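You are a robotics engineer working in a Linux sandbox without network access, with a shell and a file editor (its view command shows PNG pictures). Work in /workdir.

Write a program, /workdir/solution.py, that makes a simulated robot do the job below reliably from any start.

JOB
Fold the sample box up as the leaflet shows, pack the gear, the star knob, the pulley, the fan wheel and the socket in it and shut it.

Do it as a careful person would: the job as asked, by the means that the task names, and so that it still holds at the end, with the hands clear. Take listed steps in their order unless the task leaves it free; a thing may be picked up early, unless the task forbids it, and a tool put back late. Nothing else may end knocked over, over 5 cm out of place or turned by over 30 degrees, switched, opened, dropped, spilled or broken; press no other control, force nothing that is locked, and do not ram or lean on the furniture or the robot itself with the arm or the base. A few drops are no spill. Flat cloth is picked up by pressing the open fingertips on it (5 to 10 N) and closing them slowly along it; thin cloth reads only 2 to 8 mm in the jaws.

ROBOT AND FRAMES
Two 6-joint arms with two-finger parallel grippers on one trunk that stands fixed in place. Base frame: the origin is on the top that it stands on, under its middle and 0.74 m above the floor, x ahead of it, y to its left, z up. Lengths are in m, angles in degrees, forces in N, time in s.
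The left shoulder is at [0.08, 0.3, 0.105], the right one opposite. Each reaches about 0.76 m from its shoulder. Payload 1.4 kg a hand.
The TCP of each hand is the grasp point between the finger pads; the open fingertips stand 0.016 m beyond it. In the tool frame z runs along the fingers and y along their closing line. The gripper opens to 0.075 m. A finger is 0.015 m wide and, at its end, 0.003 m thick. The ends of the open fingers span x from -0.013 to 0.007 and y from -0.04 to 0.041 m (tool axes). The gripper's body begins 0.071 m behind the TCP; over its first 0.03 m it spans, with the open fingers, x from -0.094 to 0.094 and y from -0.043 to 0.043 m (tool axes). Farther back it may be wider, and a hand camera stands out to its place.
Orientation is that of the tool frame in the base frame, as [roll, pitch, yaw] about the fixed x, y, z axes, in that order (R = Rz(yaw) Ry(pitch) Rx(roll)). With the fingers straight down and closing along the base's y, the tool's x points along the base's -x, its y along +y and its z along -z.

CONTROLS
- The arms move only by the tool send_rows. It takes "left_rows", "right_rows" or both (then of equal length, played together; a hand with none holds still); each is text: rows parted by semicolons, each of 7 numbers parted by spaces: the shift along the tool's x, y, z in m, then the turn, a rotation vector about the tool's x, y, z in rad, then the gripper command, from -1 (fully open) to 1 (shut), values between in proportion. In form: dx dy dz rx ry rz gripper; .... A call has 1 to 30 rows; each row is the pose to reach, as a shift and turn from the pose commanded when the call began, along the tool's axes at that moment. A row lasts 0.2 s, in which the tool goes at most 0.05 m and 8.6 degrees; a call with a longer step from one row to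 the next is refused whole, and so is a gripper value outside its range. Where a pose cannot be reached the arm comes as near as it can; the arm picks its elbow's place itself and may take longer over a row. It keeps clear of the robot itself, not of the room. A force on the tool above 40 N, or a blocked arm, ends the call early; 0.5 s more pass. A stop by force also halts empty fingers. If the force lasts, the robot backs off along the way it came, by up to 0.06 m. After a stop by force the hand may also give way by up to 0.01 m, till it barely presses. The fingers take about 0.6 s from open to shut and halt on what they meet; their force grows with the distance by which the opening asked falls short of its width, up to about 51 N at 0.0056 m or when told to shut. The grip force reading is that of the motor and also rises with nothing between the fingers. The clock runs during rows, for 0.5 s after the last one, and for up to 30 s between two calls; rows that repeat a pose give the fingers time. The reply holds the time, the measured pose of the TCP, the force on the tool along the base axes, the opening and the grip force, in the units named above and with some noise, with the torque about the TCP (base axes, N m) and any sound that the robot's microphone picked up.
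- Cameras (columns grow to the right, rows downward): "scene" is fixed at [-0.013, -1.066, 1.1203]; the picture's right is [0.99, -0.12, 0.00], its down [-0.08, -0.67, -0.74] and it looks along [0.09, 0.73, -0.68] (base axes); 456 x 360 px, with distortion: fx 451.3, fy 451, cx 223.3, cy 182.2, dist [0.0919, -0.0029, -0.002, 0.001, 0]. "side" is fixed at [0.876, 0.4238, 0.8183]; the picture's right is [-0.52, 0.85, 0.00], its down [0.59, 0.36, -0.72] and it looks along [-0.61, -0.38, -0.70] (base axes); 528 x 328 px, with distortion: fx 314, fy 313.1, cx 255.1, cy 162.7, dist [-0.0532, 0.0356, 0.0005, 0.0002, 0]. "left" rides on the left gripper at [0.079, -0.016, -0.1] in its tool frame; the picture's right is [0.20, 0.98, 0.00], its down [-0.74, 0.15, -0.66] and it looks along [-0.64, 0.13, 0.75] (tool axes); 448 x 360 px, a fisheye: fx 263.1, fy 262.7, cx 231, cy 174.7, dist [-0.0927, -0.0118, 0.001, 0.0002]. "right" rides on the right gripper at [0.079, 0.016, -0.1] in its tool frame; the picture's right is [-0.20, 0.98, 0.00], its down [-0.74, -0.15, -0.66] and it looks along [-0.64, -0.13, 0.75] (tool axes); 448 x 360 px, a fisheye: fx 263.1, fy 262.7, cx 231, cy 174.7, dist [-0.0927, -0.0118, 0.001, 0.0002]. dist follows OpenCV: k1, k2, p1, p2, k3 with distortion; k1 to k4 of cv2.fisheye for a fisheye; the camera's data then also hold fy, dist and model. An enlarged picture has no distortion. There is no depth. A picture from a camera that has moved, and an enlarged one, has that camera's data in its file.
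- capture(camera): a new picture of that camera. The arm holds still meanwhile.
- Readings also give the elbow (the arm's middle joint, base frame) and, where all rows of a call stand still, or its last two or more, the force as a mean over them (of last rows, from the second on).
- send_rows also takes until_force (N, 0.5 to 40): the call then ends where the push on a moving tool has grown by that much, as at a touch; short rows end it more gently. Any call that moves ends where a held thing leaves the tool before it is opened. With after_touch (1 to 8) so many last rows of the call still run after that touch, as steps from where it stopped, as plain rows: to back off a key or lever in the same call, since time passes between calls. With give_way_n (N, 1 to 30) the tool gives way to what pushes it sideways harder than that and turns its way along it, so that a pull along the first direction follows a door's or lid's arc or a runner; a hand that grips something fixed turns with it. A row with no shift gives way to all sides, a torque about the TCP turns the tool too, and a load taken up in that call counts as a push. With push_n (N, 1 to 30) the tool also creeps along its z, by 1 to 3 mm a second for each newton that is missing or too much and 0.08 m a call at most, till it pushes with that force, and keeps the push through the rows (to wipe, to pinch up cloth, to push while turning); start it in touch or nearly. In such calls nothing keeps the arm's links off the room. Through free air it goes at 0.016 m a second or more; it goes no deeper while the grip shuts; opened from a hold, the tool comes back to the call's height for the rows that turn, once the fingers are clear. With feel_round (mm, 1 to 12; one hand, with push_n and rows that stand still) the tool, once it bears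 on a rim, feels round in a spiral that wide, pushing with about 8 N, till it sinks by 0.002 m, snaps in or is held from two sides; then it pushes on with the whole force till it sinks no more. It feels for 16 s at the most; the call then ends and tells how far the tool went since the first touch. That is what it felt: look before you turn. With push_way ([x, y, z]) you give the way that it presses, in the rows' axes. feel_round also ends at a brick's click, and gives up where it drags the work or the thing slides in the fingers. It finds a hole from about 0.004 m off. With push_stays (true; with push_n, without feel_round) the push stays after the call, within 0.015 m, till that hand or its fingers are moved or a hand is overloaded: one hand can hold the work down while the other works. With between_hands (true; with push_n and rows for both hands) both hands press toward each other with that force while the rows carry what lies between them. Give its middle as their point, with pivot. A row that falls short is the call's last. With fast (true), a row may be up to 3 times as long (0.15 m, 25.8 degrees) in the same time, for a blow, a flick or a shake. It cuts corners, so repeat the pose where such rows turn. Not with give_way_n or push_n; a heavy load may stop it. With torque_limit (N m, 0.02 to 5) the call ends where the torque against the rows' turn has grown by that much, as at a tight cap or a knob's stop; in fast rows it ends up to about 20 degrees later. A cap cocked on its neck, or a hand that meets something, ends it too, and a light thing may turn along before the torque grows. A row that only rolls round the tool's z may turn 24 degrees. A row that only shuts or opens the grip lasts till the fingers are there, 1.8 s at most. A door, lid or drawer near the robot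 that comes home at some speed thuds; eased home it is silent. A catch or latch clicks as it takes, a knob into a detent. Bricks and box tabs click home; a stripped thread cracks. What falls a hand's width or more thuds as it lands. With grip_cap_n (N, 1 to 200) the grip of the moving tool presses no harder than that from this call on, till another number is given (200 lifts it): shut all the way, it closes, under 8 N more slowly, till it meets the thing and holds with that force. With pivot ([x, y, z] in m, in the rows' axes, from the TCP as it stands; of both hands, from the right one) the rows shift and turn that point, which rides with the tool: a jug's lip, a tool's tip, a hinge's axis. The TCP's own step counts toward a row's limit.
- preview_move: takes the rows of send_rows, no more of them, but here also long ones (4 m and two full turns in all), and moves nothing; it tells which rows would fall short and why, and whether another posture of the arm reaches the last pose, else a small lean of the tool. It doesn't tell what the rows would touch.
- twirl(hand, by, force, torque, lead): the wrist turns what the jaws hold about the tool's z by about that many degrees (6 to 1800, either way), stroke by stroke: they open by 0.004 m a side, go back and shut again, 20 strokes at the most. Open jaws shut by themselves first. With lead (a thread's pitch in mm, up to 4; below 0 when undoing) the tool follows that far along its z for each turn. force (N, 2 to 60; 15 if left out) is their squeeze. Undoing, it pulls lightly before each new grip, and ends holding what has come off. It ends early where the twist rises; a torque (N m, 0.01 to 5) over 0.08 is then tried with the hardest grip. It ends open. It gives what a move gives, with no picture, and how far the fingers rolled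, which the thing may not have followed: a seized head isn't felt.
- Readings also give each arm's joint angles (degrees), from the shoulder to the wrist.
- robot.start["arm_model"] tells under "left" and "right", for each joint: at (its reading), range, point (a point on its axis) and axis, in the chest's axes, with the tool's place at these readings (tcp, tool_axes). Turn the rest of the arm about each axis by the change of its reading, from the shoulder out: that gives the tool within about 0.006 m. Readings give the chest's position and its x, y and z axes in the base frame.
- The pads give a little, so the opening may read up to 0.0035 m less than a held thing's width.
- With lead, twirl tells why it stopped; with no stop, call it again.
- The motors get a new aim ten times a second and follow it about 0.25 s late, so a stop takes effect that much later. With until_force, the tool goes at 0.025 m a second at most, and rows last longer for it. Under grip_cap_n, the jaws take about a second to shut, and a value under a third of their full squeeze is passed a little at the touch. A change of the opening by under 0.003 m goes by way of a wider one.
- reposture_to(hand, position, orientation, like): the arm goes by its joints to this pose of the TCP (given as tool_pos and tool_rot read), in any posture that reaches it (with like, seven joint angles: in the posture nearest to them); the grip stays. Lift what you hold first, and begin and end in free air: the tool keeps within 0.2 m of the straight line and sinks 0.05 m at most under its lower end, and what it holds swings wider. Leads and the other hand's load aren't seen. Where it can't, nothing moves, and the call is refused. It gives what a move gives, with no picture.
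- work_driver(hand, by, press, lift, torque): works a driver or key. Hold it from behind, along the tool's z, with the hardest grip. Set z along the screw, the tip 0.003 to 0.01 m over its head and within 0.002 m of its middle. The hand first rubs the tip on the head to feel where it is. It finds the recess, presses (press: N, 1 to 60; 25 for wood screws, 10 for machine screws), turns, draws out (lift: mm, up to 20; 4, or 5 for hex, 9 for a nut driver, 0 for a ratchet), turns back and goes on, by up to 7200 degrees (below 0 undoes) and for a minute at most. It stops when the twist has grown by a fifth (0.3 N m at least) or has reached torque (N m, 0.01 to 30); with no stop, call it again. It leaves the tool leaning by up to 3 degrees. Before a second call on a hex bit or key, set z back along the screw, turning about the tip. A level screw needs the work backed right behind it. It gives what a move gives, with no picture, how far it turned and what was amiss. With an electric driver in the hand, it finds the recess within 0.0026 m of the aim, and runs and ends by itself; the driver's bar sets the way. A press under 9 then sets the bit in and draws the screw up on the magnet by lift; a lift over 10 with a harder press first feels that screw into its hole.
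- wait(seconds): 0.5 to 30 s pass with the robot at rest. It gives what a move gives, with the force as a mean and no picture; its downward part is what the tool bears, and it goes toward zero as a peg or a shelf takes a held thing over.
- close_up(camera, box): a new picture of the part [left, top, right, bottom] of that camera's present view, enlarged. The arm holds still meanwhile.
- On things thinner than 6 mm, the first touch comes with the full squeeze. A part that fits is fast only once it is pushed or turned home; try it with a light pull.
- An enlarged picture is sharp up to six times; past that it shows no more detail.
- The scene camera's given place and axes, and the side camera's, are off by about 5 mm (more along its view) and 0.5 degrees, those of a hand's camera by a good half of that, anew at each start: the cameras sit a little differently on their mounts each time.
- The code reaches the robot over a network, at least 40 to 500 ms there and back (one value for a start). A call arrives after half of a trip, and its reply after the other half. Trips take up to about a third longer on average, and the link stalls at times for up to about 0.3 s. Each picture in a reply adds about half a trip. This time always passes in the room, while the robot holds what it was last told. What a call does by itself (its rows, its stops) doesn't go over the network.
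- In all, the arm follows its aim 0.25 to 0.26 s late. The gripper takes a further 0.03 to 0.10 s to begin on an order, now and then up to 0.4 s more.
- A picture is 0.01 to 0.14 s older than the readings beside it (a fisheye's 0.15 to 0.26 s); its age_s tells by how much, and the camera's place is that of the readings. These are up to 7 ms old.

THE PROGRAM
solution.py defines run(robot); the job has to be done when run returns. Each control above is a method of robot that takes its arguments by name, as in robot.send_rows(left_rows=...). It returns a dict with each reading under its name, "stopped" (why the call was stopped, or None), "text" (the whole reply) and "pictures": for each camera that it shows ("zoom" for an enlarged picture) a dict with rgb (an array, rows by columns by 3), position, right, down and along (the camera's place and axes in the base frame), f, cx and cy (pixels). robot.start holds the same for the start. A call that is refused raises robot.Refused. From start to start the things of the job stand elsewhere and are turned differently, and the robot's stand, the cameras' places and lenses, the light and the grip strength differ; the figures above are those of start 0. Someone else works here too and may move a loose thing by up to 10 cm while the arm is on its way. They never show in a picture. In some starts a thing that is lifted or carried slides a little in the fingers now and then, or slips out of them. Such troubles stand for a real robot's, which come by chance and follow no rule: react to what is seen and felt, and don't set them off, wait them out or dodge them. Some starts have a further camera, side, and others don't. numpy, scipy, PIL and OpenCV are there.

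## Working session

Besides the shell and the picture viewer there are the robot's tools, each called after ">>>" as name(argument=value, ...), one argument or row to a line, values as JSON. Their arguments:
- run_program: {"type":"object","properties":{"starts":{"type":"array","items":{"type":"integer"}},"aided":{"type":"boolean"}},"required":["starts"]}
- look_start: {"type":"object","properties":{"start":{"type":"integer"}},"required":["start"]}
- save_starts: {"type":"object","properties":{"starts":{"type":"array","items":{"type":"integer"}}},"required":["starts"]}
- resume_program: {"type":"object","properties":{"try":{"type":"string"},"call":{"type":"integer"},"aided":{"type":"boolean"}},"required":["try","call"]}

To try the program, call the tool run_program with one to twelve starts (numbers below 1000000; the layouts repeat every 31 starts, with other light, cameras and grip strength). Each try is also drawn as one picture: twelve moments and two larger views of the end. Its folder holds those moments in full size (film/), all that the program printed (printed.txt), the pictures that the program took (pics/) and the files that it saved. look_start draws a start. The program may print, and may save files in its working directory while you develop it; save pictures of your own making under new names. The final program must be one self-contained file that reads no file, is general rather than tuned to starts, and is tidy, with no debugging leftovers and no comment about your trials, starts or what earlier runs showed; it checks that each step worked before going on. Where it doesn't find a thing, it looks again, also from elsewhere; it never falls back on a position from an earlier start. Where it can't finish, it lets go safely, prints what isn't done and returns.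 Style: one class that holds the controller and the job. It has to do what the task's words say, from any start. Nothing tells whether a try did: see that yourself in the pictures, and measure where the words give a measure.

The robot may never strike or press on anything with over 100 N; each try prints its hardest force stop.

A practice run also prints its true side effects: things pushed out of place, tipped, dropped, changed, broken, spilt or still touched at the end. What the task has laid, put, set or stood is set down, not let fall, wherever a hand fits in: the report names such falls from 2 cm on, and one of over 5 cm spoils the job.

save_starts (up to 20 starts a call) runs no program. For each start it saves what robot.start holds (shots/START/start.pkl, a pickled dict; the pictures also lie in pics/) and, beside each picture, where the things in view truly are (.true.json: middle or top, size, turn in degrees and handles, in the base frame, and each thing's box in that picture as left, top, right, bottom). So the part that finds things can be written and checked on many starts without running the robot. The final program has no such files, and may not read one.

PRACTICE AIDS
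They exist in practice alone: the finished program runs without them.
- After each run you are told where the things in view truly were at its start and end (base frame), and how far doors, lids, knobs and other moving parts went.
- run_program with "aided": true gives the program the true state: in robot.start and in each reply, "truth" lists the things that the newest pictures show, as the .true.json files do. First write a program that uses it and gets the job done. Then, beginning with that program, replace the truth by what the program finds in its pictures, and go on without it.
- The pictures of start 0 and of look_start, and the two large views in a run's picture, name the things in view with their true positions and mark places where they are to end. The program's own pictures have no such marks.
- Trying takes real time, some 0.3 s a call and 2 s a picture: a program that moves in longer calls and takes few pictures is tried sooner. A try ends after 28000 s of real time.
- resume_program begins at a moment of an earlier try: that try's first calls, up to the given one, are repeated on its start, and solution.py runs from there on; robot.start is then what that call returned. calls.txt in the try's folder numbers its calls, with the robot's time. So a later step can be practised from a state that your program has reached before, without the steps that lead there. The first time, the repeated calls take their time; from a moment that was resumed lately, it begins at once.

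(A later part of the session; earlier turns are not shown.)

View /tmp/inside.png

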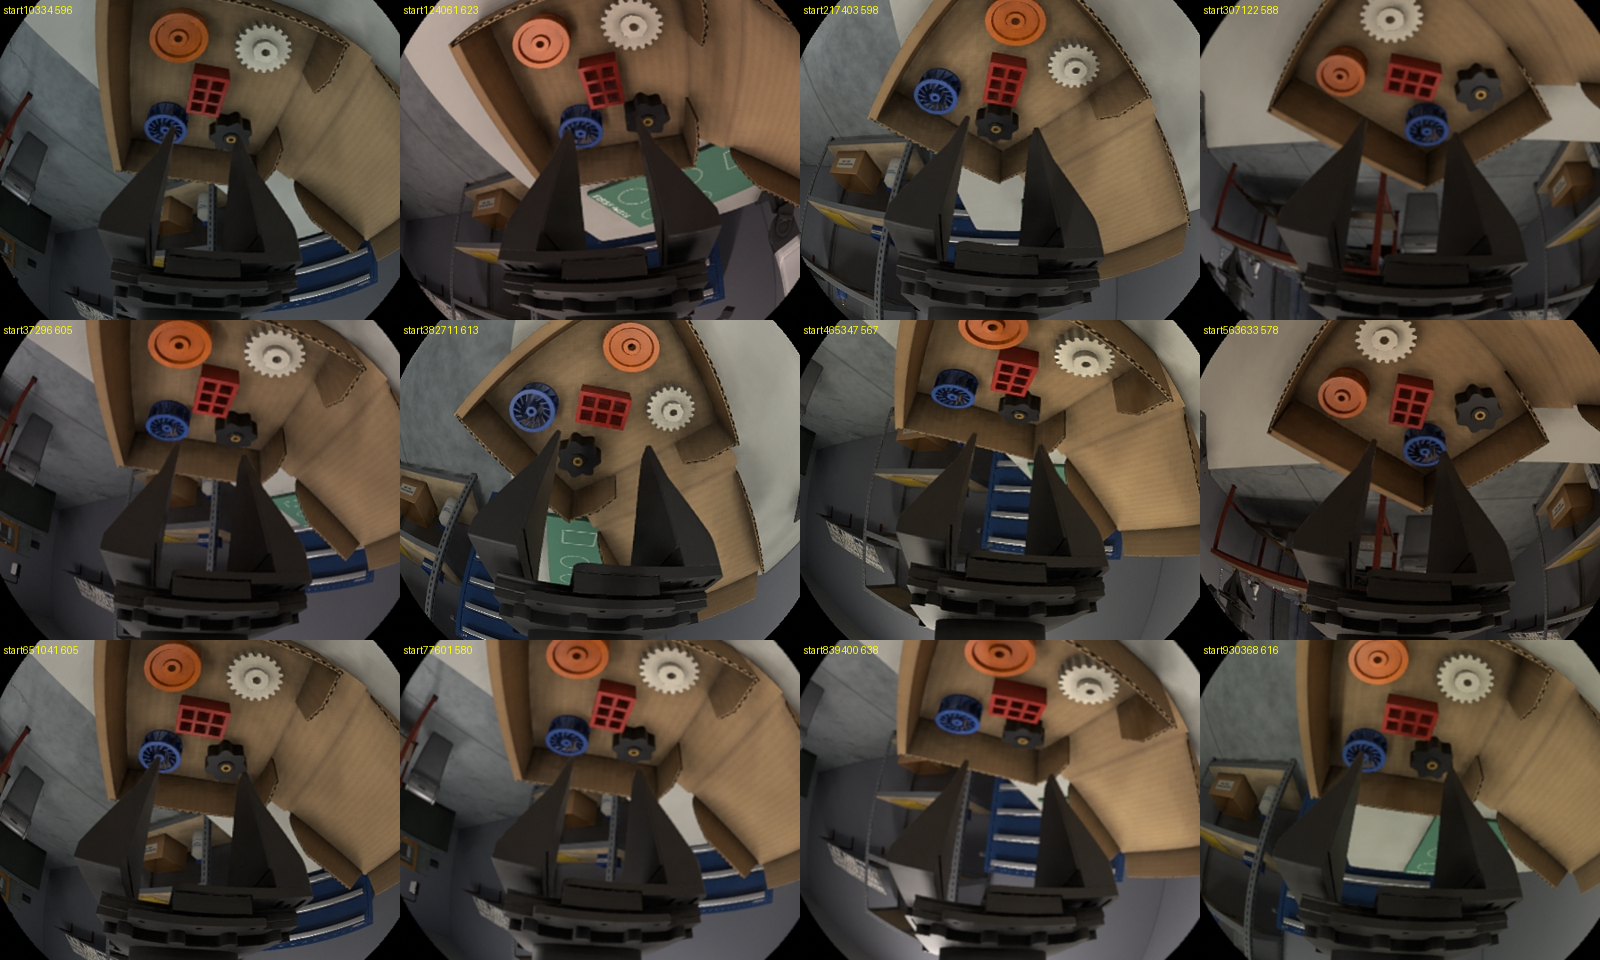

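View /tmp/shut.png

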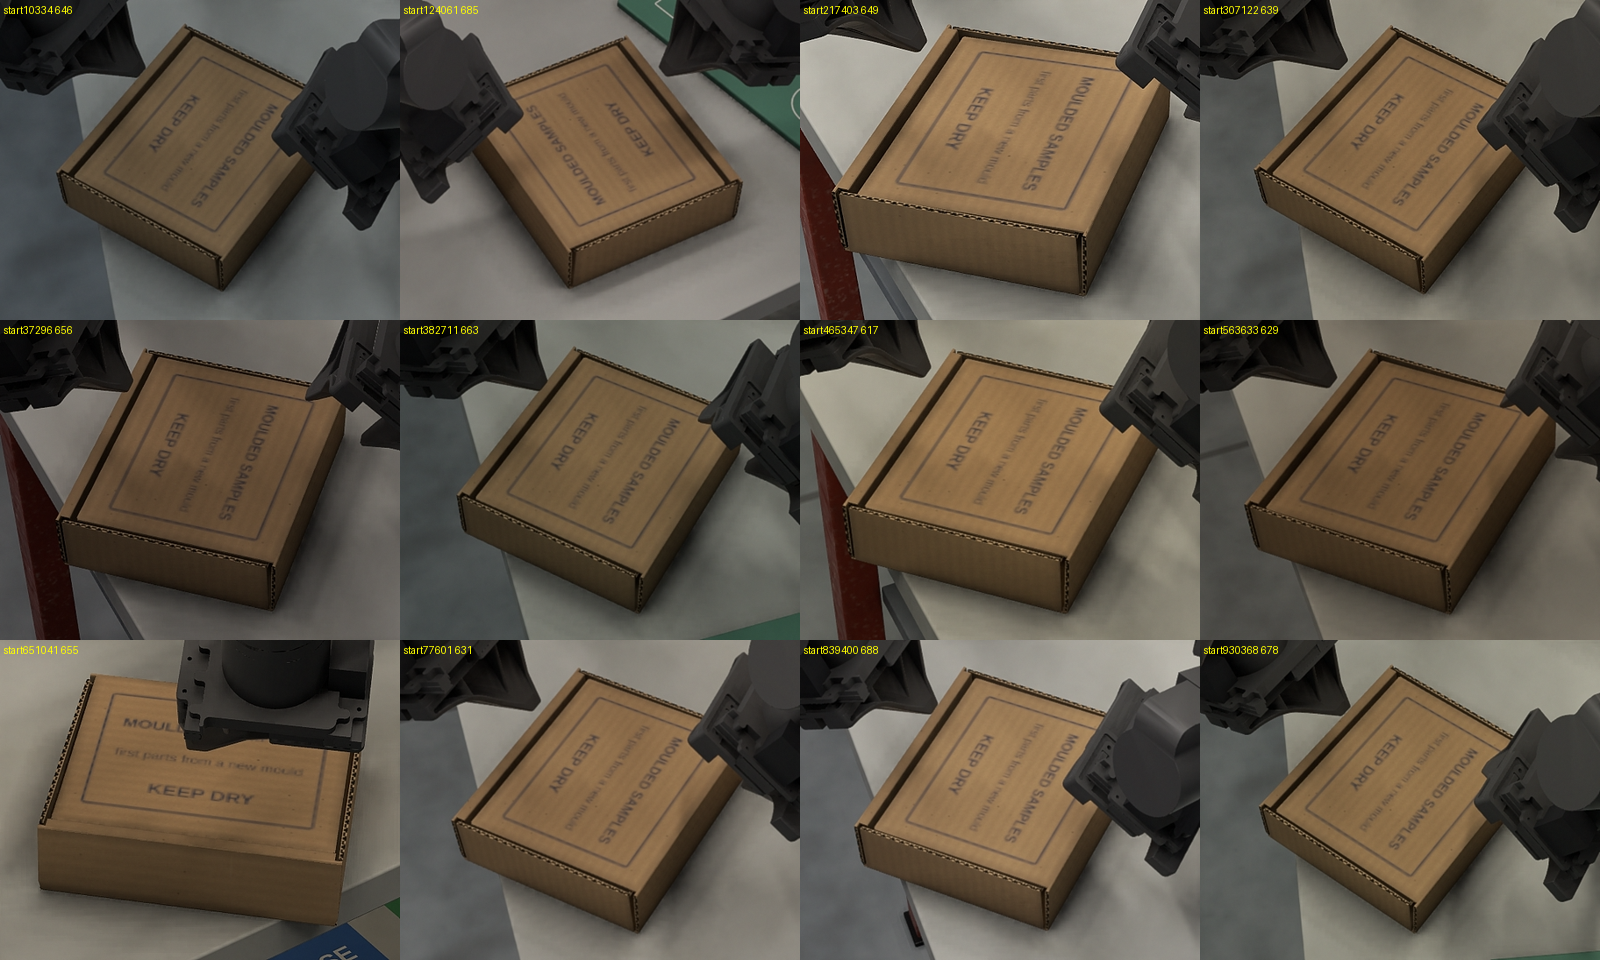

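```bash
cd /workdir; python3 -c "print([n%31 for n in (248043,93048,527048,186049,713051,403055,62087,775033,155054,589059,868052,310060)])"
```

```text
[12, 17, 17, 18, 20, 24, 25, 2, 23, 28, 21, 29]
```

>>> run_program(
  starts=[248043,93045,527048,186049,713051,403055,62087,775033,155054,589059,868052,310060],
  aided=false,
)

```text
start 248043: the program ran to its end; ended at 1096 s after 592 calls; force stops 0; side effects: none; picture: runs/063_start248043/film.png
truly, at the start (base frame, m): sample box middle [0.217, 0.013, 0.002], turned 49.0 degrees; gear middle [0.346, 0.405, 0.017], turned -136.0 degrees; sample box inside top [0.215, 0.014, 0.003], turned 49.0 degrees; star knob middle [0.289, 0.349, 0.017], turned -136.0 degrees; pulley middle [0.401, 0.35, 0.017], turned -136.0 degrees; fan wheel middle [0.344, 0.294, 0.017], turned -136.0 degrees; socket middle [0.456, 0.294, 0.017], turned -136.0 degrees; sample board middle [0.368, 0.326, 0.004], turned -136.0 degrees; sample box inner wall middle [0.331, -0.085, 0.002], turned to 0.0 degrees (shut 90.0, open 0.0); sample box right side middle [0.288, 0.096, 0.002], turned to 0.0 degrees (shut 90.0, open 0.0); sample box right back ear middle [0.213, 0.16, 0.002], turned to 0.0 degrees (shut 90.0, open 0.0); sample box left front ear middle [0.223, -0.136, 0.002], turned to -0.0 degrees (shut 90.0, open 0.0); sample box wall top middle [0.312, -0.068, 0.002], turned to -0.0 degrees (shut 90.0, open 0.0); sample box right front ear middle [0.365, 0.03, 0.002], turned to -0.0 degrees (shut 90.0, open 0.0); sample box front wall middle [0.292, -0.052, 0.002], turned to -0.0 degrees (shut 90.0, open 0.0); sample box right lid wing middle [0.132, 0.216, 0.002], turned to 0.0 degrees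 (shut 90.0, open 0.0)
truly, at the end (base frame, m): sample box middle [0.309, -0.019, 0.002], turned -1.0 degrees; gear middle [0.263, 0.015, 0.012], turned -143.0 degrees; sample box inside top [0.309, -0.017, 0.003], turned -1.0 degrees; star knob middle [0.357, 0.013, 0.012], turned -109.0 degrees; pulley middle [0.264, -0.048, 0.012], turned -132.0 degrees; fan wheel middle [0.358, -0.05, 0.012], turned -136.0 degrees; socket middle [0.311, -0.018, 0.012], turned -151.0 degrees; sample board middle [0.368, 0.326, 0.004], turned -136.0 degrees; sample box back wall middle [0.31, 0.059, 0.024], turned to 87.3 degrees (shut 90.0, open 0.0); sample box right back ear middle [0.371, 0.054, 0.024], turned to 89.4 degrees (shut 90.0, open 0.0); sample box left back ear middle [0.249, 0.056, 0.024], turned to 89.3 degrees (shut 90.0, open 0.0); sample box lid middle [0.309, -0.011, 0.045], turned to 93.7 degrees (shut 90.0, open 0.0); sample box right lid wing middle [0.39, -0.015, 0.028], turned to 94.9 degrees (shut 90.0, open 0.0); sample box left lid wing middle [0.229, -0.013, 0.028], turned to 94.3 degrees (shut 90.0, open 0.0); sample box right side middle [0.396, -0.019, 0.024], turned to 89.5 degrees (shut 90.0, open 0.0); sample box left side middle [0.223, -0.018, 0.024], turned to 89.3 degrees (shut 90.0, open 0.0)
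truly, parts that move: sample box inner wall turns from 90 (shut) to 0 (open) degrees: 0 at the start, 0 to 108.6 on the way, 88.5 at the end; sample box right side turns from 90 (shut) to 0 (open) degrees: 0 at the start, 0 to 140.8 on the way, 89.5 at the end; sample box right back ear turns from 90 (shut) to 0 (open) degrees: 0 at the start, -13.2 to 152.9 on the way, 89.4 at the end; sample box left front ear turns from 90 (shut) to 0 (open) degrees: -0 at the start, -18.6 to 137.3 on the way, 89.6 at the end; sample box wall top turns from 90 (shut) to 0 (open) degrees: -0 at the start, -0 to 101 on the way, 90.6 at the end; sample box right front ear turns from 90 (shut) to 0 (open) degrees: -0 at the start, -13.2 to 147.8 on the way, 89.6 at the end; sample box front wall turns from 90 (shut) to 0 (open) degrees: -0 at the start, -0 to 91.1 on the way, 89.3 at the end; sample box right lid wing turns from 90 (shut) to 0 (open) degrees: 0 at the start, 0 to 164.5 on the way, 94.9 at the end

start 93045: the program ran to its end; ended at 883 s after 577 calls; force stops 0; side effects: none; picture: runs/063_start93045/film.png
truly, at the start (base frame, m): sample box middle [0.248, 0.082, 0.002], turned 43.0 degrees; gear middle [0.431, 0.295, 0.017], turned 44.0 degrees; sample box inside top [0.247, 0.084, 0.003], turned 43.0 degrees; star knob middle [0.488, 0.35, 0.017], turned 44.0 degrees; pulley middle [0.377, 0.35, 0.017], turned 44.0 degrees; fan wheel middle [0.434, 0.406, 0.017], turned 44.0 degrees; socket middle [0.322, 0.406, 0.017], turned 44.0 degrees; sample board middle [0.409, 0.374, 0.004], turned 44.0 degrees; sample box right back ear middle [0.26, 0.229, 0.002], turned to 0.0 degrees (shut 90.0, open 0.0); sample box right side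 middle [0.328, 0.157, 0.002], turned to 0.0 degrees (shut 90.0, open 0.0); sample box right lid wing middle [0.186, 0.293, 0.002], turned to 0.0 degrees (shut 90.0, open 0.0); sample box right front ear middle [0.397, 0.082, 0.002], turned to -0.0 degrees (shut 90.0, open 0.0); sample box back wall middle [0.18, 0.155, 0.002], turned to -0.0 degrees (shut 90.0, open 0.0); sample box inner wall middle [0.351, -0.028, 0.002], turned to 0.0 degrees (shut 90.0, open 0.0); sample box left front ear middle [0.238, -0.067, 0.002], turned to -0.0 degrees (shut 90.0, open 0.0); sample box lid middle [0.116, 0.224, 0.002], turned to 0.0 degrees (shut 90.0, open 0.0)
truly, at the end (base frame, m): sample box middle [0.306, -0.019, 0.002], turned -1.0 degrees; gear middle [0.258, 0.016, 0.012], turned 40.0 degrees; sample box inside top [0.306, -0.017, 0.003], turned -1.0 degrees; star knob middle [0.352, 0.014, 0.012], turned 44.0 degrees; pulley middle [0.259, -0.045, 0.012], turned 51.0 degrees; fan wheel middle [0.353, -0.048, 0.012], turned 35.0 degrees; socket middle [0.306, -0.016, 0.012], turned 28.0 degrees; sample board middle [0.409, 0.374, 0.004], turned 44.0 degrees; sample box back wall middle [0.307, 0.059, 0.024], turned to 87.3 degrees (shut 90.0, open 0.0); sample box right back ear middle [0.368, 0.054, 0.024], turned to 89.3 degrees (shut 90.0, open 0.0); sample box left back ear middle [0.246, 0.056, 0.024], turned to 89.4 degrees (shut 90.0, open 0.0); sample box lid middle [0.306, -0.012, 0.045], turned to 93.7 degrees (shut 90.0, open 0.0); sample box right lid wing middle [0.387, -0.015, 0.028], turned to 92.3 degrees (shut 90.0, open 0.0); sample box left lid wing middle [0.225, -0.013, 0.028], turned to 92.2 degrees (shut 90.0, open 0.0); sample box right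 side middle [0.393, -0.02, 0.024], turned to 89.3 degrees (shut 90.0, open 0.0); sample box left side middle [0.219, -0.017, 0.024], turned to 89.4 degrees (shut 90.0, open 0.0)
truly, parts that move: sample box right back ear turns from 90 (shut) to 0 (open) degrees: 0 at the start, -12.4 to 152.9 on the way, 89.3 at the end; sample box right side turns from 90 (shut) to 0 (open) degrees: 0 at the start, 0 to 140.4 on the way, 89.3 at the end; sample box right lid wing turns from 90 (shut) to 0 (open) degrees: 0 at the start, 0 to 164.5 on the way, 92.3 at the end; sample box right front ear turns from 90 (shut) to 0 (open) degrees: -0 at the start, -12.4 to 144.9 on the way, 89.6 at the end; sample box back wall turns from 90 (shut) to 0 (open) degrees: -0 at the start, -0.2 to 90.6 on the way, 87.3 at the end; sample box inner wall turns from 90 (shut) to 0 (open) degrees: 0 at the start, 0 to 110.7 on the way, 89.4 at the end; sample box left front ear turns from 90 (shut) to 0 (open) degrees: -0 at the start, -19.6 to 140.6 on the way, 89.6 at the end; sample box lid turns from 90 (shut) to 0 (open) degrees: 0 at the start, -0.5 to 93.7 on the way, 93.7 at the end

start 527048: the program ran to its end; ended at 948 s after 581 calls; force stops 0; side effects: none; picture: runs/063_start527048/film.png
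truly, at the start (base frame, m): sample box middle [0.254, 0.078, 0.002], turned 36.0 degrees; gear middle [0.502, 0.227, 0.017], turned 60.0 degrees; sample box inside top [0.253, 0.079, 0.003], turned 36.0 degrees; star knob middle [0.542, 0.297, 0.017], turned 60.0 degrees; pulley middle [0.434, 0.266, 0.017], turned 60.0 degrees; fan wheel middle [0.474, 0.335, 0.017], turned 60.0 degrees; socket middle [0.366, 0.304, 0.017], turned 60.0 degrees; sample board middle [0.459, 0.297, 0.004], turned 60.0 degrees; sample box right back ear middle [0.283, 0.222, 0.002], turned to 0.0 degrees (shut 90.0, open 0.0); sample box right side middle [0.342, 0.142, 0.002], turned to 0.0 degrees (shut 90.0, open 0.0); sample box right lid wing middle [0.218, 0.294, 0.002], turned to 0.0 degrees (shut 90.0, open 0.0); sample box right front ear middle [0.402, 0.06, 0.002], turned to -0.0 degrees (shut 90.0, open 0.0); sample box back wall middle [0.195, 0.158, 0.002], turned to -0.0 degrees (shut 90.0, open 0.0); sample box inner wall middle [0.343, -0.044, 0.002], turned to 0.0 degrees (shut 90.0, open 0.0); sample box lid middle [0.14, 0.233, 0.002], turned to 0.0 degrees (shut 90.0, open 0.0); sample box wall top middle [0.328, -0.023, 0.002], turned to -0.0 degrees (shut 90.0, open 0.0)
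truly, at the end (base frame, m): sample box middle [0.307, -0.022, 0.002], turned 0.0 degrees; gear middle [0.26, 0.012, 0.012], turned 93.0 degrees; sample box inside top [0.307, -0.02, 0.003], turned 0.0 degrees; star knob middle [0.355, 0.011, 0.012], turned 56.0 degrees; pulley middle [0.262, -0.049, 0.012], turned 34.0 degrees; fan wheel middle [0.356, -0.052, 0.012], turned 52.0 degrees; socket middle [0.309, -0.02, 0.012], turned 75.0 degrees; sample board middle [0.459, 0.297, 0.004], turned 60.0 degrees; sample box back wall middle [0.307, 0.056, 0.024], turned to 87.3 degrees (shut 90.0, open 0.0); sample box right back ear middle [0.368, 0.052, 0.024], turned to 89.4 degrees (shut 90.0, open 0.0); sample box left back ear middle [0.246, 0.052, 0.024], turned to 89.4 degrees (shut 90.0, open 0.0); sample box lid middle [0.307, -0.015, 0.045], turned to 93.9 degrees (shut 90.0, open 0.0); sample box right lid wing middle [0.388, -0.017, 0.028], turned to 94.4 degrees (shut 90.0, open 0.0); sample box left lid wing middle [0.226, -0.017, 0.028], turned to 92.2 degrees (shut 90.0, open 0.0); sample box right side middle [0.394, -0.021, 0.024], turned to 90.0 degrees (shut 90.0, open 0.0); sample box left side middle [0.221, -0.022, 0.024], turned to 90.2 degrees (shut 90.0, open 0.0)
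truly, parts that move: sample box right back ear turns from 90 (shut) to 0 (open) degrees: 0 at the start, -23.8 to 155.5 on the way, 89.4 at the end; sample box right side turns from 90 (shut) to 0 (open) degrees: 0 at the start, 0 to 144.6 on the way, 90 at the end; sample box right lid wing turns from 90 (shut) to 0 (open) degrees: 0 at the start, 0 to 169.3 on the way, 94.4 at the end; sample box right front ear turns from 90 (shut) to 0 (open) degrees: -0 at the start, -23.8 to 146.3 on the way, 89.6 at the end; sample box back wall turns from 90 (shut) to 0 (open) degrees: -0 at the start, -0.4 to 90.6 on the way, 87.3 at the end; sample box inner wall turns from 90 (shut) to 0 (open) degrees: 0 at the start, 0 to 107.6 on the way, 88.1 at the end; sample box lid turns from 90 (shut) to 0 (open) degrees: 0 at the start, -0.2 to 93.9 on the way, 93.9 at the end; sample box wall top turns from 90 (shut) to 0 (open) degrees: -0 at the start, -0 to 100.4 on the way, 91 at the end

start 186049: the program ran to its end; ended at 1064 s after 609 calls; force stops 0; side effects: none; picture: runs/063_start186049/film.png
truly, at the start (base frame, m): sample box middle [0.227, 0.026, 0.002], turned 13.0 degrees; gear middle [0.428, 0.408, 0.017], turned -109.0 degrees; sample box inside top [0.227, 0.028, 0.003], turned 13.0 degrees; star knob middle [0.402, 0.332, 0.017], turned -109.0 degrees; pulley middle [0.502, 0.383, 0.017], turned -109.0 degrees; fan wheel middle [0.476, 0.307, 0.017], turned -109.0 degrees; socket middle [0.576, 0.357, 0.017], turned -109.0 degrees; sample board middle [0.483, 0.347, 0.004], turned -109.0 degrees; sample box right lid wing middle [0.28, 0.239, 0.002], turned to 0.0 degrees (shut 90.0, open 0.0); sample box right back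 ear middle [0.311, 0.147, 0.002], turned to 0.0 degrees (shut 90.0, open 0.0); sample box inner wall middle [0.262, -0.121, 0.002], turned to 0.0 degrees (shut 90.0, open 0.0); sample box lid middle [0.184, 0.214, 0.002], turned to 0.0 degrees (shut 90.0, open 0.0); sample box lid flap middle [0.163, 0.301, 0.002], turned to 0.0 degrees (shut 90.0, open 0.0); sample box wall top middle [0.256, -0.096, 0.002], turned to -0.0 degrees (shut 90.0, open 0.0); sample box right front ear middle [0.357, -0.049, 0.002], turned to -0.0 degrees (shut 90.0, open 0.0); sample box right side middle [0.334, 0.051, 0.002], turned to 0.0 degrees (shut 90.0, open 0.0)
truly, at the end (base frame, m): sample box middle [0.31, -0.018, 0.002], turned 0.0 degrees; gear middle [0.264, 0.015, 0.012], turned -107.0 degrees; sample box inside top [0.31, -0.017, 0.003], turned 0.0 degrees; star knob middle [0.358, 0.015, 0.012], turned -105.0 degrees; pulley middle [0.267, -0.046, 0.012], turned -120.0 degrees; fan wheel middle [0.359, -0.049, 0.012], turned -101.0 degrees; socket middle [0.311, -0.015, 0.012], turned -75.0 degrees; sample board middle [0.483, 0.347, 0.004], turned -109.0 degrees; sample box back wall middle [0.311, 0.059, 0.024], turned to 87.3 degrees (shut 90.0, open 0.0); sample box right back ear middle [0.372, 0.055, 0.024], turned to 89.4 degrees (shut 90.0, open 0.0); sample box left back ear middle [0.249, 0.056, 0.024], turned to 89.4 degrees (shut 90.0, open 0.0); sample box lid middle [0.31, -0.011, 0.045], turned to 93.8 degrees (shut 90.0, open 0.0); sample box right lid wing middle [0.391, -0.014, 0.028], turned to 95.3 degrees (shut 90.0, open 0.0); sample box left lid wing middle [0.229, -0.013, 0.028], turned to 92.2 degrees (shut 90.0, open 0.0); sample box right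 side middle [0.397, -0.019, 0.024], turned to 90.0 degrees (shut 90.0, open 0.0); sample box left side middle [0.223, -0.018, 0.024], turned to 89.5 degrees (shut 90.0, open 0.0)
truly, parts that move: sample box right lid wing turns from 90 (shut) to 0 (open) degrees: 0 at the start, 0 to 169.1 on the way, 95.3 at the end; sample box right back ear turns from 90 (shut) to 0 (open) degrees: 0 at the start, -19.5 to 163.3 on the way, 89.4 at the end; sample box inner wall turns from 90 (shut) to 0 (open) degrees: 0 at the start, 0 to 110.1 on the way, 87.2 at the end; sample box lid turns from 90 (shut) to 0 (open) degrees: 0 at the start, -0.4 to 93.8 on the way, 93.8 at the end; sample box lid flap turns from 90 (shut) to 0 (open) degrees: 0 at the start, 0 to 103.4 on the way, 85.8 at the end; sample box wall top turns from 90 (shut) to 0 (open) degrees: -0 at the start, -0 to 100.6 on the way, 91.8 at the end; sample box right front ear turns from 90 (shut) to 0 (open) degrees: -0 at the start, -19.5 to 145.6 on the way, 89.6 at the end; sample box right side turns from 90 (shut) to 0 (open) degrees: 0 at the start, 0 to 143 on the way, 90 at the end

start 713051: the program ran to its end; ended at 1145 s after 670 calls; force stops 0; side effects: none; picture: runs/063_start713051/film.png
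truly, at the start (base frame, m): sample box middle [0.233, 0.062, 0.002], turned 57.0 degrees; gear middle [0.514, 0.391, 0.017], turned -147.0 degrees; sample box inside top [0.232, 0.063, 0.003], turned 57.0 degrees; star knob middle [0.447, 0.347, 0.017], turned -147.0 degrees; pulley middle [0.557, 0.326, 0.017], turned -147.0 degrees; fan wheel middle [0.49, 0.282, 0.017], turned -147.0 degrees; socket middle [0.6, 0.261, 0.017], turned -147.0 degrees; sample board middle [0.52, 0.309, 0.004], turned -147.0 degrees; sample box right side middle [0.293, 0.153, 0.002], turned to 0.0 degrees (shut 90.0, open 0.0); sample box right front ear middle [0.378, 0.098, 0.002], turned to -0.0 degrees (shut 90.0, open 0.0); sample box right back ear middle [0.21, 0.207, 0.002], turned to 0.0 degrees (shut 90.0, open 0.0); sample box left front ear middle [0.259, -0.085, 0.002], turned to -0.0 degrees (shut 90.0, open 0.0); sample box right lid wing middle [0.123, 0.252, 0.002], turned to 0.0 degrees (shut 90.0, open 0.0); sample box inner wall middle [0.36, -0.02, 0.002], turned to 0.0 degrees (shut 90.0, open 0.0); sample box wall top middle [0.338, -0.006, 0.002], turned to -0.0 degrees (shut 90.0, open 0.0); sample box front wall middle [0.316, 0.008, 0.002], turned to -0.0 degrees (shut 90.0, open 0.0)
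truly, at the end (base frame, m): sample box middle [0.312, -0.021, 0.002], turned 1.0 degrees; gear middle [0.263, 0.01, 0.012], turned -140.0 degrees; sample box inside top [0.312, -0.019, 0.003], turned 1.0 degrees; star knob middle [0.358, 0.013, 0.012], turned -147.0 degrees; pulley middle [0.269, -0.05, 0.012], turned 135.0 degrees; fan wheel middle [0.359, -0.05, 0.012], turned -147.0 degrees; socket middle [0.306, -0.022, 0.012], turned -165.0 degrees; sample board middle [0.52, 0.309, 0.004], turned -146.0 degrees; sample box back wall middle [0.31, 0.057, 0.024], turned to 87.3 degrees (shut 90.0, open 0.0); sample box right back ear middle [0.372, 0.054, 0.024], turned to 89.3 degrees (shut 90.0, open 0.0); sample box left back ear middle [0.249, 0.051, 0.024], turned to 89.4 degrees (shut 90.0, open 0.0); sample box lid middle [0.312, -0.014, 0.046], turned to 93.4 degrees (shut 90.0, open 0.0); sample box right lid wing middle [0.392, -0.015, 0.029], turned to 96.7 degrees (shut 90.0, open 0.0); sample box right side middle [0.399, -0.019, 0.024], turned to 89.3 degrees (shut 90.0, open 0.0); sample box left lid wing middle [0.231, -0.018, 0.029], turned to 92.6 degrees (shut 90.0, open 0.0); sample box left side middle [0.225, -0.023, 0.024], turned to 89.3 degrees (shut 90.0, open 0.0)
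truly, parts that move: sample box right side turns from 90 (shut) to 0 (open) degrees: 0 at the start, 0 to 144.5 on the way, 89.3 at the end; sample box right front ear turns from 90 (shut) to 0 (open) degrees: -0 at the start, -23.7 to 147.2 on the way, 89.6 at the end; sample box right back ear turns from 90 (shut) to 0 (open) degrees: 0 at the start, -23.7 to 156.4 on the way, 89.3 at the end; sample box left front ear turns from 90 (shut) to 0 (open) degrees: -0 at the start, -14.7 to 135.6 on the way, 89.6 at the end; sample box right lid wing turns from 90 (shut) to 0 (open) degrees: 0 at the start, 0 to 172 on the way, 96.7 at the end; sample box inner wall turns from 90 (shut) to 0 (open) degrees: 0 at the start, 0 to 109 on the way, 90.9 at the end; sample box wall top turns from 90 (shut) to 0 (open) degrees: -0 at the start, -0 to 100.1 on the way, 88.2 at the end; sample box front wall turns from 90 (shut) to 0 (open) degrees: -0 at the start, -0 to 91.4 on the way, 89.3 at the end
Looking again: the pictures of the flat box do not agree.
Looking again: the pictures of the flat box do not agree.

start 403055: the program ran to its end; ended at 1095 s after 644 calls; force stops 1, the hardest at 40 N; side effects: none; picture: runs/063_start403055/film.png
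truly, at the start (base frame, m): sample box middle [0.215, 0.021, 0.002], turned 75.0 degrees; gear middle [0.401, 0.226, 0.017], turned 45.0 degrees; sample box inside top [0.214, 0.022, 0.003], turned 75.0 degrees; star knob middle [0.457, 0.283, 0.017], turned 45.0 degrees; pulley middle [0.345, 0.281, 0.017], turned 45.0 degrees; fan wheel middle [0.402, 0.338, 0.017], turned 45.0 degrees; socket middle [0.29, 0.336, 0.017], turned 45.0 degrees; sample board middle [0.378, 0.305, 0.004], turned 45.0 degrees; sample box right front ear middle [0.341, 0.101, 0.002], turned to -0.0 degrees (shut 90.0, open 0.0); sample box left front ear middle [0.286, -0.11, 0.002], turned to -0.0 degrees (shut 90.0, open 0.0); sample box right side middle [0.243, 0.127, 0.002], turned to 0.0 degrees (shut 90.0, open 0.0); sample box inner wall middle [0.361, -0.017, 0.002], turned to 0.0 degrees (shut 90.0, open 0.0); sample box right back ear middle [0.147, 0.151, 0.002], turned to 0.0 degrees (shut 90.0, open 0.0); sample box wall top middle [0.336, -0.01, 0.002], turned to -0.0 degrees (shut 90.0, open 0.0); sample box left side middle [0.188, -0.084, 0.002], turned to 0.0 degrees (shut 90.0, open 0.0); sample box front wall middle [0.311, -0.004, 0.002], turned to -0.0 degrees (shut 90.0, open 0.0)
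truly, at the end (base frame, m): sample box middle [0.309, -0.023, 0.002], turned 0.0 degrees; gear middle [0.263, 0.008, 0.012], turned -29.0 degrees; sample box inside top [0.309, -0.021, 0.003], turned 0.0 degrees; star knob middle [0.357, 0.009, 0.012], turned 7.0 degrees; pulley middle [0.261, -0.055, 0.012], turned -27.0 degrees; fan wheel middle [0.357, -0.053, 0.012], turned 2.0 degrees; socket middle [0.312, -0.022, 0.012], turned 1.0 degrees; sample board middle [0.378, 0.305, 0.004], turned 45.0 degrees; sample box back wall middle [0.308, 0.055, 0.024], turned to 87.2 degrees (shut 90.0, open 0.0); sample box right back ear middle [0.369, 0.051, 0.024], turned to 89.3 degrees (shut 90.0, open 0.0); sample box left back ear middle [0.247, 0.05, 0.024], turned to 89.4 degrees (shut 90.0, open 0.0); sample box lid middle [0.308, -0.016, 0.046], turned to 93.0 degrees (shut 90.0, open 0.0); sample box right lid wing middle [0.389, -0.018, 0.029], turned to 95.5 degrees (shut 90.0, open 0.0); sample box right side middle [0.395, -0.023, 0.024], turned to 89.4 degrees (shut 90.0, open 0.0); sample box left lid wing middle [0.228, -0.019, 0.029], turned to 95.2 degrees (shut 90.0, open 0.0); sample box left side middle [0.222, -0.024, 0.024], turned to 89.6 degrees (shut 90.0, open 0.0)
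truly, parts that move: sample box right front ear turns from 90 (shut) to 0 (open) degrees: -0 at the start, -17.6 to 144.8 on the way, 89.6 at the end; sample box left front ear turns from 90 (shut) to 0 (open) degrees: -0 at the start, -15 to 137.5 on the way, 89.6 at the end; sample box right side turns from 90 (shut) to 0 (open) degrees: 0 at the start, 0 to 142.3 on the way, 89.4 at the end; sample box inner wall turns from 90 (shut) to 0 (open) degrees: 0 at the start, 0 to 107 on the way, 90.9 at the end; sample box right back ear turns from 90 (shut) to 0 (open) degrees: 0 at the start, -17.6 to 156.9 on the way, 89.3 at the end; sample box wall top turns from 90 (shut) to 0 (open) degrees: -0 at the start, -0 to 98.6 on the way, 88.2 at the end; sample box left side turns from 90 (shut) to 0 (open) degrees: 0 at the start, 0 to 141.6 on the way, 89.6 at the end; sample box front wall turns from 90 (shut) to 0 (open) degrees: -0 at the start, -0 to 92 on the way, 89.3 at the end
Trying again to lift the right lid wing: the left arm was stopped: stopped in row 3 (left hand): the force on the tool passed its limit at 40 N (the readings are from after the stop); the commanded pose is now the measured one.

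start 62087: the program ran to its end; ended at 965 s after 584 calls; force stops 0; side effects: none; picture: runs/063_start62087/film.png
truly, at the start (base frame, m): sample box middle [0.265, 0.107, 0.002], turned 40.0 degrees; gear middle [0.478, 0.186, 0.017], turned 40.0 degrees; sample box inside top [0.264, 0.108, 0.003], turned 40.0 degrees; star knob middle [0.539, 0.238, 0.017], turned 40.0 degrees; pulley middle [0.428, 0.246, 0.017], turned 40.0 degrees; fan wheel middle [0.489, 0.297, 0.017], turned 40.0 degrees; socket middle [0.377, 0.305, 0.017], turned 40.0 degrees; sample board middle [0.462, 0.267, 0.004], turned 40.0 degrees; sample box right back ear middle [0.285, 0.253, 0.002], turned to 0.0 degrees (shut 90.0, open 0.0); sample box right side middle [0.349, 0.177, 0.002], turned to 0.0 degrees (shut 90.0, open 0.0); sample box right lid wing middle [0.215, 0.321, 0.002], turned to 0.0 degrees (shut 90.0, open 0.0); sample box right front ear middle [0.414, 0.099, 0.002], turned to -0.0 degrees (shut 90.0, open 0.0); sample box back wall middle [0.201, 0.183, 0.002], turned to -0.0 degrees (shut 90.0, open 0.0); sample box lid middle [0.141, 0.255, 0.002], turned to 0.0 degrees (shut 90.0, open 0.0); sample box front wall middle [0.329, 0.031, 0.002], turned to -0.0 degrees (shut 90.0, open 0.0); sample box wall top middle [0.346, 0.011, 0.002], turned to -0.0 degrees (shut 90.0, open 0.0)
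truly, at the end (base frame, m): sample box middle [0.309, -0.017, 0.002], turned 0.0 degrees; gear middle [0.263, 0.017, 0.012], turned 103.0 degrees; sample box inside top [0.309, -0.015, 0.003], turned 0.0 degrees; star knob middle [0.358, 0.018, 0.012], turned 39.0 degrees; pulley middle [0.267, -0.044, 0.012], turned 68.0 degrees; fan wheel middle [0.358, -0.046, 0.012], turned 45.0 degrees; socket middle [0.31, -0.013, 0.012], turned 45.0 degrees; sample board middle [0.462, 0.267, 0.004], turned 40.0 degrees; sample box back wall middle [0.309, 0.061, 0.024], turned to 87.3 degrees (shut 90.0, open 0.0); sample box right back ear middle [0.371, 0.057, 0.024], turned to 89.4 degrees (shut 90.0, open 0.0); sample box left back ear middle [0.248, 0.057, 0.024], turned to 89.3 degrees (shut 90.0, open 0.0); sample box lid middle [0.309, -0.01, 0.045], turned to 93.6 degrees (shut 90.0, open 0.0); sample box right lid wing middle [0.391, -0.012, 0.028], turned to 93.1 degrees (shut 90.0, open 0.0); sample box left lid wing middle [0.228, -0.012, 0.028], turned to 91.4 degrees (shut 90.0, open 0.0); sample box right side middle [0.396, -0.017, 0.024], turned to 89.5 degrees (shut 90.0, open 0.0); sample box left side middle [0.223, -0.017, 0.024], turned to 89.3 degrees (shut 90.0, open 0.0)
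truly, parts that move: sample box right back ear turns from 90 (shut) to 0 (open) degrees: 0 at the start, -14 to 156.1 on the way, 89.4 at the end; sample box right side turns from 90 (shut) to 0 (open) degrees: 0 at the start, 0 to 141.1 on the way, 89.5 at the end; sample box right lid wing turns from 90 (shut) to 0 (open) degrees: 0 at the start, 0 to 166.6 on the way, 93.1 at the end; sample box right front ear turns from 90 (shut) to 0 (open) degrees: -0 at the start, -14 to 144.1 on the way, 89.6 at the end; sample box back wall turns from 90 (shut) to 0 (open) degrees: -0 at the start, -0.3 to 90.6 on the way, 87.3 at the end; sample box lid turns from 90 (shut) to 0 (open) degrees: 0 at the start, -0.2 to 93.6 on the way, 93.6 at the end; sample box front wall turns from 90 (shut) to 0 (open) degrees: -0 at the start, -0 to 92.1 on the way, 89.3 at the end; sample box wall top turns from 90 (shut) to 0 (open) degrees: -0 at the start, -0 to 99.9 on the way, 90.7 at the end

start 775033: the program ran to its end; ended at 1245 s after 620 calls; force stops 0; side effects: none; picture: runs/063_start775033/film.png
truly, at the start (base frame, m): sample box middle [0.229, 0.063, 0.002], turned 39.0 degrees; gear middle [0.513, 0.158, 0.017], turned 45.0 degrees; sample box inside top [0.227, 0.065, 0.003], turned 39.0 degrees; star knob middle [0.57, 0.215, 0.017], turned 45.0 degrees; pulley middle [0.458, 0.213, 0.017], turned 45.0 degrees; fan wheel middle [0.514, 0.27, 0.017], turned 45.0 degrees; socket middle [0.403, 0.268, 0.017], turned 45.0 degrees; sample board middle [0.49, 0.237, 0.004], turned 45.0 degrees; sample box right back ear middle [0.251, 0.209, 0.002], turned to 0.0 degrees (shut 90.0, open 0.0); sample box right side middle [0.313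, 0.132, 0.002], turned to 0.0 degrees (shut 90.0, open 0.0); sample box right lid wing middle [0.182, 0.278, 0.002], turned to 0.0 degrees (shut 90.0, open 0.0); sample box right front ear middle [0.377, 0.053, 0.002], turned to -0.0 degrees (shut 90.0, open 0.0); sample box inner wall middle [0.323, -0.054, 0.002], turned to 0.0 degrees (shut 90.0, open 0.0); sample box back wall middle [0.166, 0.141, 0.002], turned to -0.0 degrees (shut 90.0, open 0.0); sample box wall top middle [0.307, -0.034, 0.002], turned to -0.0 degrees (shut 90.0, open 0.0); sample box left front ear middle [0.208, -0.084, 0.002], turned to -0.0 degrees (shut 90.0, open 0.0)
truly, at the end (base frame, m): sample box middle [0.308, -0.02, 0.002], turned 0.0 degrees; gear middle [0.262, 0.031, 0.012], turned -87.0 degrees; sample box inside top [0.308, -0.018, 0.003], turned 0.0 degrees; star knob middle [0.355, 0.017, 0.012], turned 46.0 degrees; pulley middle [0.258, -0.045, 0.012], turned -43.0 degrees; fan wheel middle [0.354, -0.047, 0.012], turned -3.0 degrees; socket middle [0.307, -0.014, 0.012], turned 30.0 degrees; sample board middle [0.49, 0.237, 0.004], turned 45.0 degrees; sample box back wall middle [0.308, 0.058, 0.024], turned to 87.3 degrees (shut 90.0, open 0.0); sample box left back ear middle [0.246, 0.053, 0.024], turned to 89.4 degrees (shut 90.0, open 0.0); sample box lid middle [0.308, -0.013, 0.045], turned to 93.9 degrees (shut 90.0, open 0.0); sample box right lid wing middle [0.388, -0.014, 0.028], turned to 95.4 degrees (shut 90.0, open 0.0); sample box right side middle [0.394, -0.019, 0.024], turned to 91.6 degrees (shut 90.0, open 0.0); sample box left lid wing middle [0.228, -0.016, 0.028], turned to 95.9 degrees (shut 90.0, open 0.0); sample box left side middle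 [0.221, -0.02, 0.024], turned to 89.4 degrees (shut 90.0, open 0.0); sample box left front ear middle [0.251, -0.094, 0.024], turned to 89.6 degrees (shut 90.0, open 0.0)
truly, parts that move: sample box right back ear turns from 90 (shut) to 0 (open) degrees: 0 at the start, -25.9 to 142.1 on the way, 89.5 at the end; sample box right side turns from 90 (shut) to 0 (open) degrees: 0 at the start, 0 to 145.3 on the way, 91.6 at the end; sample box right lid wing turns from 90 (shut) to 0 (open) degrees: 0 at the start, 0 to 166.8 on the way, 95.4 at the end; sample box right front ear turns from 90 (shut) to 0 (open) degrees: -0 at the start, -26 to 110.8 on the way, 89.6 at the end; sample box inner wall turns from 90 (shut) to 0 (open) degrees: 0 at the start, 0 to 109.1 on the way, 88.6 at the end; sample box back wall turns from 90 (shut) to 0 (open) degrees: -0 at the start, -0.4 to 90.6 on the way, 87.3 at the end; sample box wall top turns from 90 (shut) to 0 (open) degrees: -0 at the start, -0 to 98.1 on the way, 90.5 at the end; sample box left front ear turns from 90 (shut) to 0 (open) degrees: -0 at the start, -14.3 to 135.4 on the way, 89.6 at the end

start 155054: the program ran to its end; ended at 18 s after 10 calls; force stops 0; side effects: none; picture: runs/063_start155054/film.png
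truly, at the start (base frame, m): sample box middle [0.194, 0.099, 0.002], turned 73.0 degrees; gear middle [0.258, 0.496, 0.017], turned -179.0 degrees; sample box inside top [0.192, 0.1, 0.003], turned 73.0 degrees; star knob middle [0.178, 0.494, 0.017], turned -179.0 degrees; pulley middle [0.259, 0.418, 0.017], turned -179.0 degrees; fan wheel middle [0.179, 0.416, 0.017], turned -179.0 degrees; socket middle [0.261, 0.34, 0.017], turned -179.0 degrees; sample board middle [0.219, 0.423, 0.004], turned -179.0 degrees; sample box left front ear middle [0.259, -0.035, 0.002], turned to -0.0 degrees (shut 90.0, open 0.0); sample box right back ear middle [0.132, 0.233, 0.002], turned to 0.0 degrees (shut 90.0, open 0.0); sample box right lid wing middle [0.036, 0.252, 0.002], turned to 0.0 degrees (shut 90.0, open 0.0); sample box right side middle [0.226, 0.204, 0.002], turned to 0.0 degrees (shut 90.0, open 0.0); sample box inner wall middle [0.338, 0.055, 0.002], turned to 0.0 degrees (shut 90.0, open 0.0); sample box wall top middle [0.314, 0.062, 0.002], turned to -0.0 degrees (shut 90.0, open 0.0); sample box left side middle [0.162, -0.005, 0.002], turned to 0.0 degrees (shut 90.0, open 0.0); sample box front wall middle [0.289, 0.07, 0.002], turned to -0.0 degrees (shut 90.0, open 0.0)
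truly, at the end (base frame, m): sample box middle [0.194, 0.099, 0.002], turned 73.0 degrees; gear middle [0.258, 0.496, 0.017], turned -179.0 degrees; sample box inside top [0.192, 0.1, 0.003], turned 73.0 degrees; star knob middle [0.178, 0.494, 0.017], turned -179.0 degrees; pulley middle [0.259, 0.418, 0.017], turned -179.0 degrees; fan wheel middle [0.179, 0.416, 0.017], turned -179.0 degrees; socket middle [0.261, 0.34, 0.017], turned -179.0 degrees; sample box back wall middle [0.099, 0.129, 0.002], turned to -0.0 degrees (shut 90.0, open 0.0); sample box lid middle [0.009, 0.156, 0.002], turned to 0.0 degrees (shut 90.0, open 0.0); sample box right back ear middle [0.132, 0.233, 0.002], turned to 0.0 degrees (shut 90.0, open 0.0); sample box left back ear middle [0.068, 0.024, 0.002], turned to 0.0 degrees (shut 90.0, open 0.0); sample box right lid wing middle [0.036, 0.252, 0.002], turned to 0.0 degrees (shut 90.0, open 0.0); sample box right side middle [0.226, 0.204, 0.002], turned to 0.0 degrees (shut 90.0, open 0.0); sample box left lid wing middle [-0.023, 0.063, 0.002], turned to 0.0 degrees (shut 90.0, open 0.0); sample box left side middle [0.162, -0.005, 0.002], turned to 0.0 degrees (shut 90.0, open 0.0); sample box lid flap middle [-0.076, 0.183, 0.002], turned to 0.0 degrees (shut 90.0, open 0.0)
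truly, parts that move: sample box left front ear turns from 90 (shut) to 0 (open) degrees: -0 at the start, -0 to -0 on the way, -0 at the end; sample box right back ear turns from 90 (shut) to 0 (open) degrees: 0 at the start, 0 to 0 on the way, 0 at the end; sample box right lid wing turns from 90 (shut) to 0 (open) degrees: 0 at the start, 0 to 0 on the way, 0 at the end; sample box right side turns from 90 (shut) to 0 (open) degrees: 0 at the start, 0 to 0 on the way, 0 at the end; sample box inner wall turns from 90 (shut) to 0 (open) degrees: 0 at the start, 0 to 0 on the way, 0 at the end; sample box wall top turns from 90 (shut) to 0 (open) degrees: -0 at the start, -0 to -0 on the way, -0 at the end; sample box left side turns from 90 (shut) to 0 (open) degrees: 0 at the start, 0 to 0 on the way, 0 at the end; sample box front wall turns from 90 (shut) to 0 (open) degrees: -0 at the start, -0 to -0 on the way, -0 at the end
Looking again: no free way for the left arm.
Looking again: no free way for the left arm.
Looking again: no free way for the left arm.
Not finished: no free way for the left arm.

start 589059: the program ran to its end; ended at 1079 s after 588 calls; force stops 0; side effects: none; picture: runs/063_start589059/film.png
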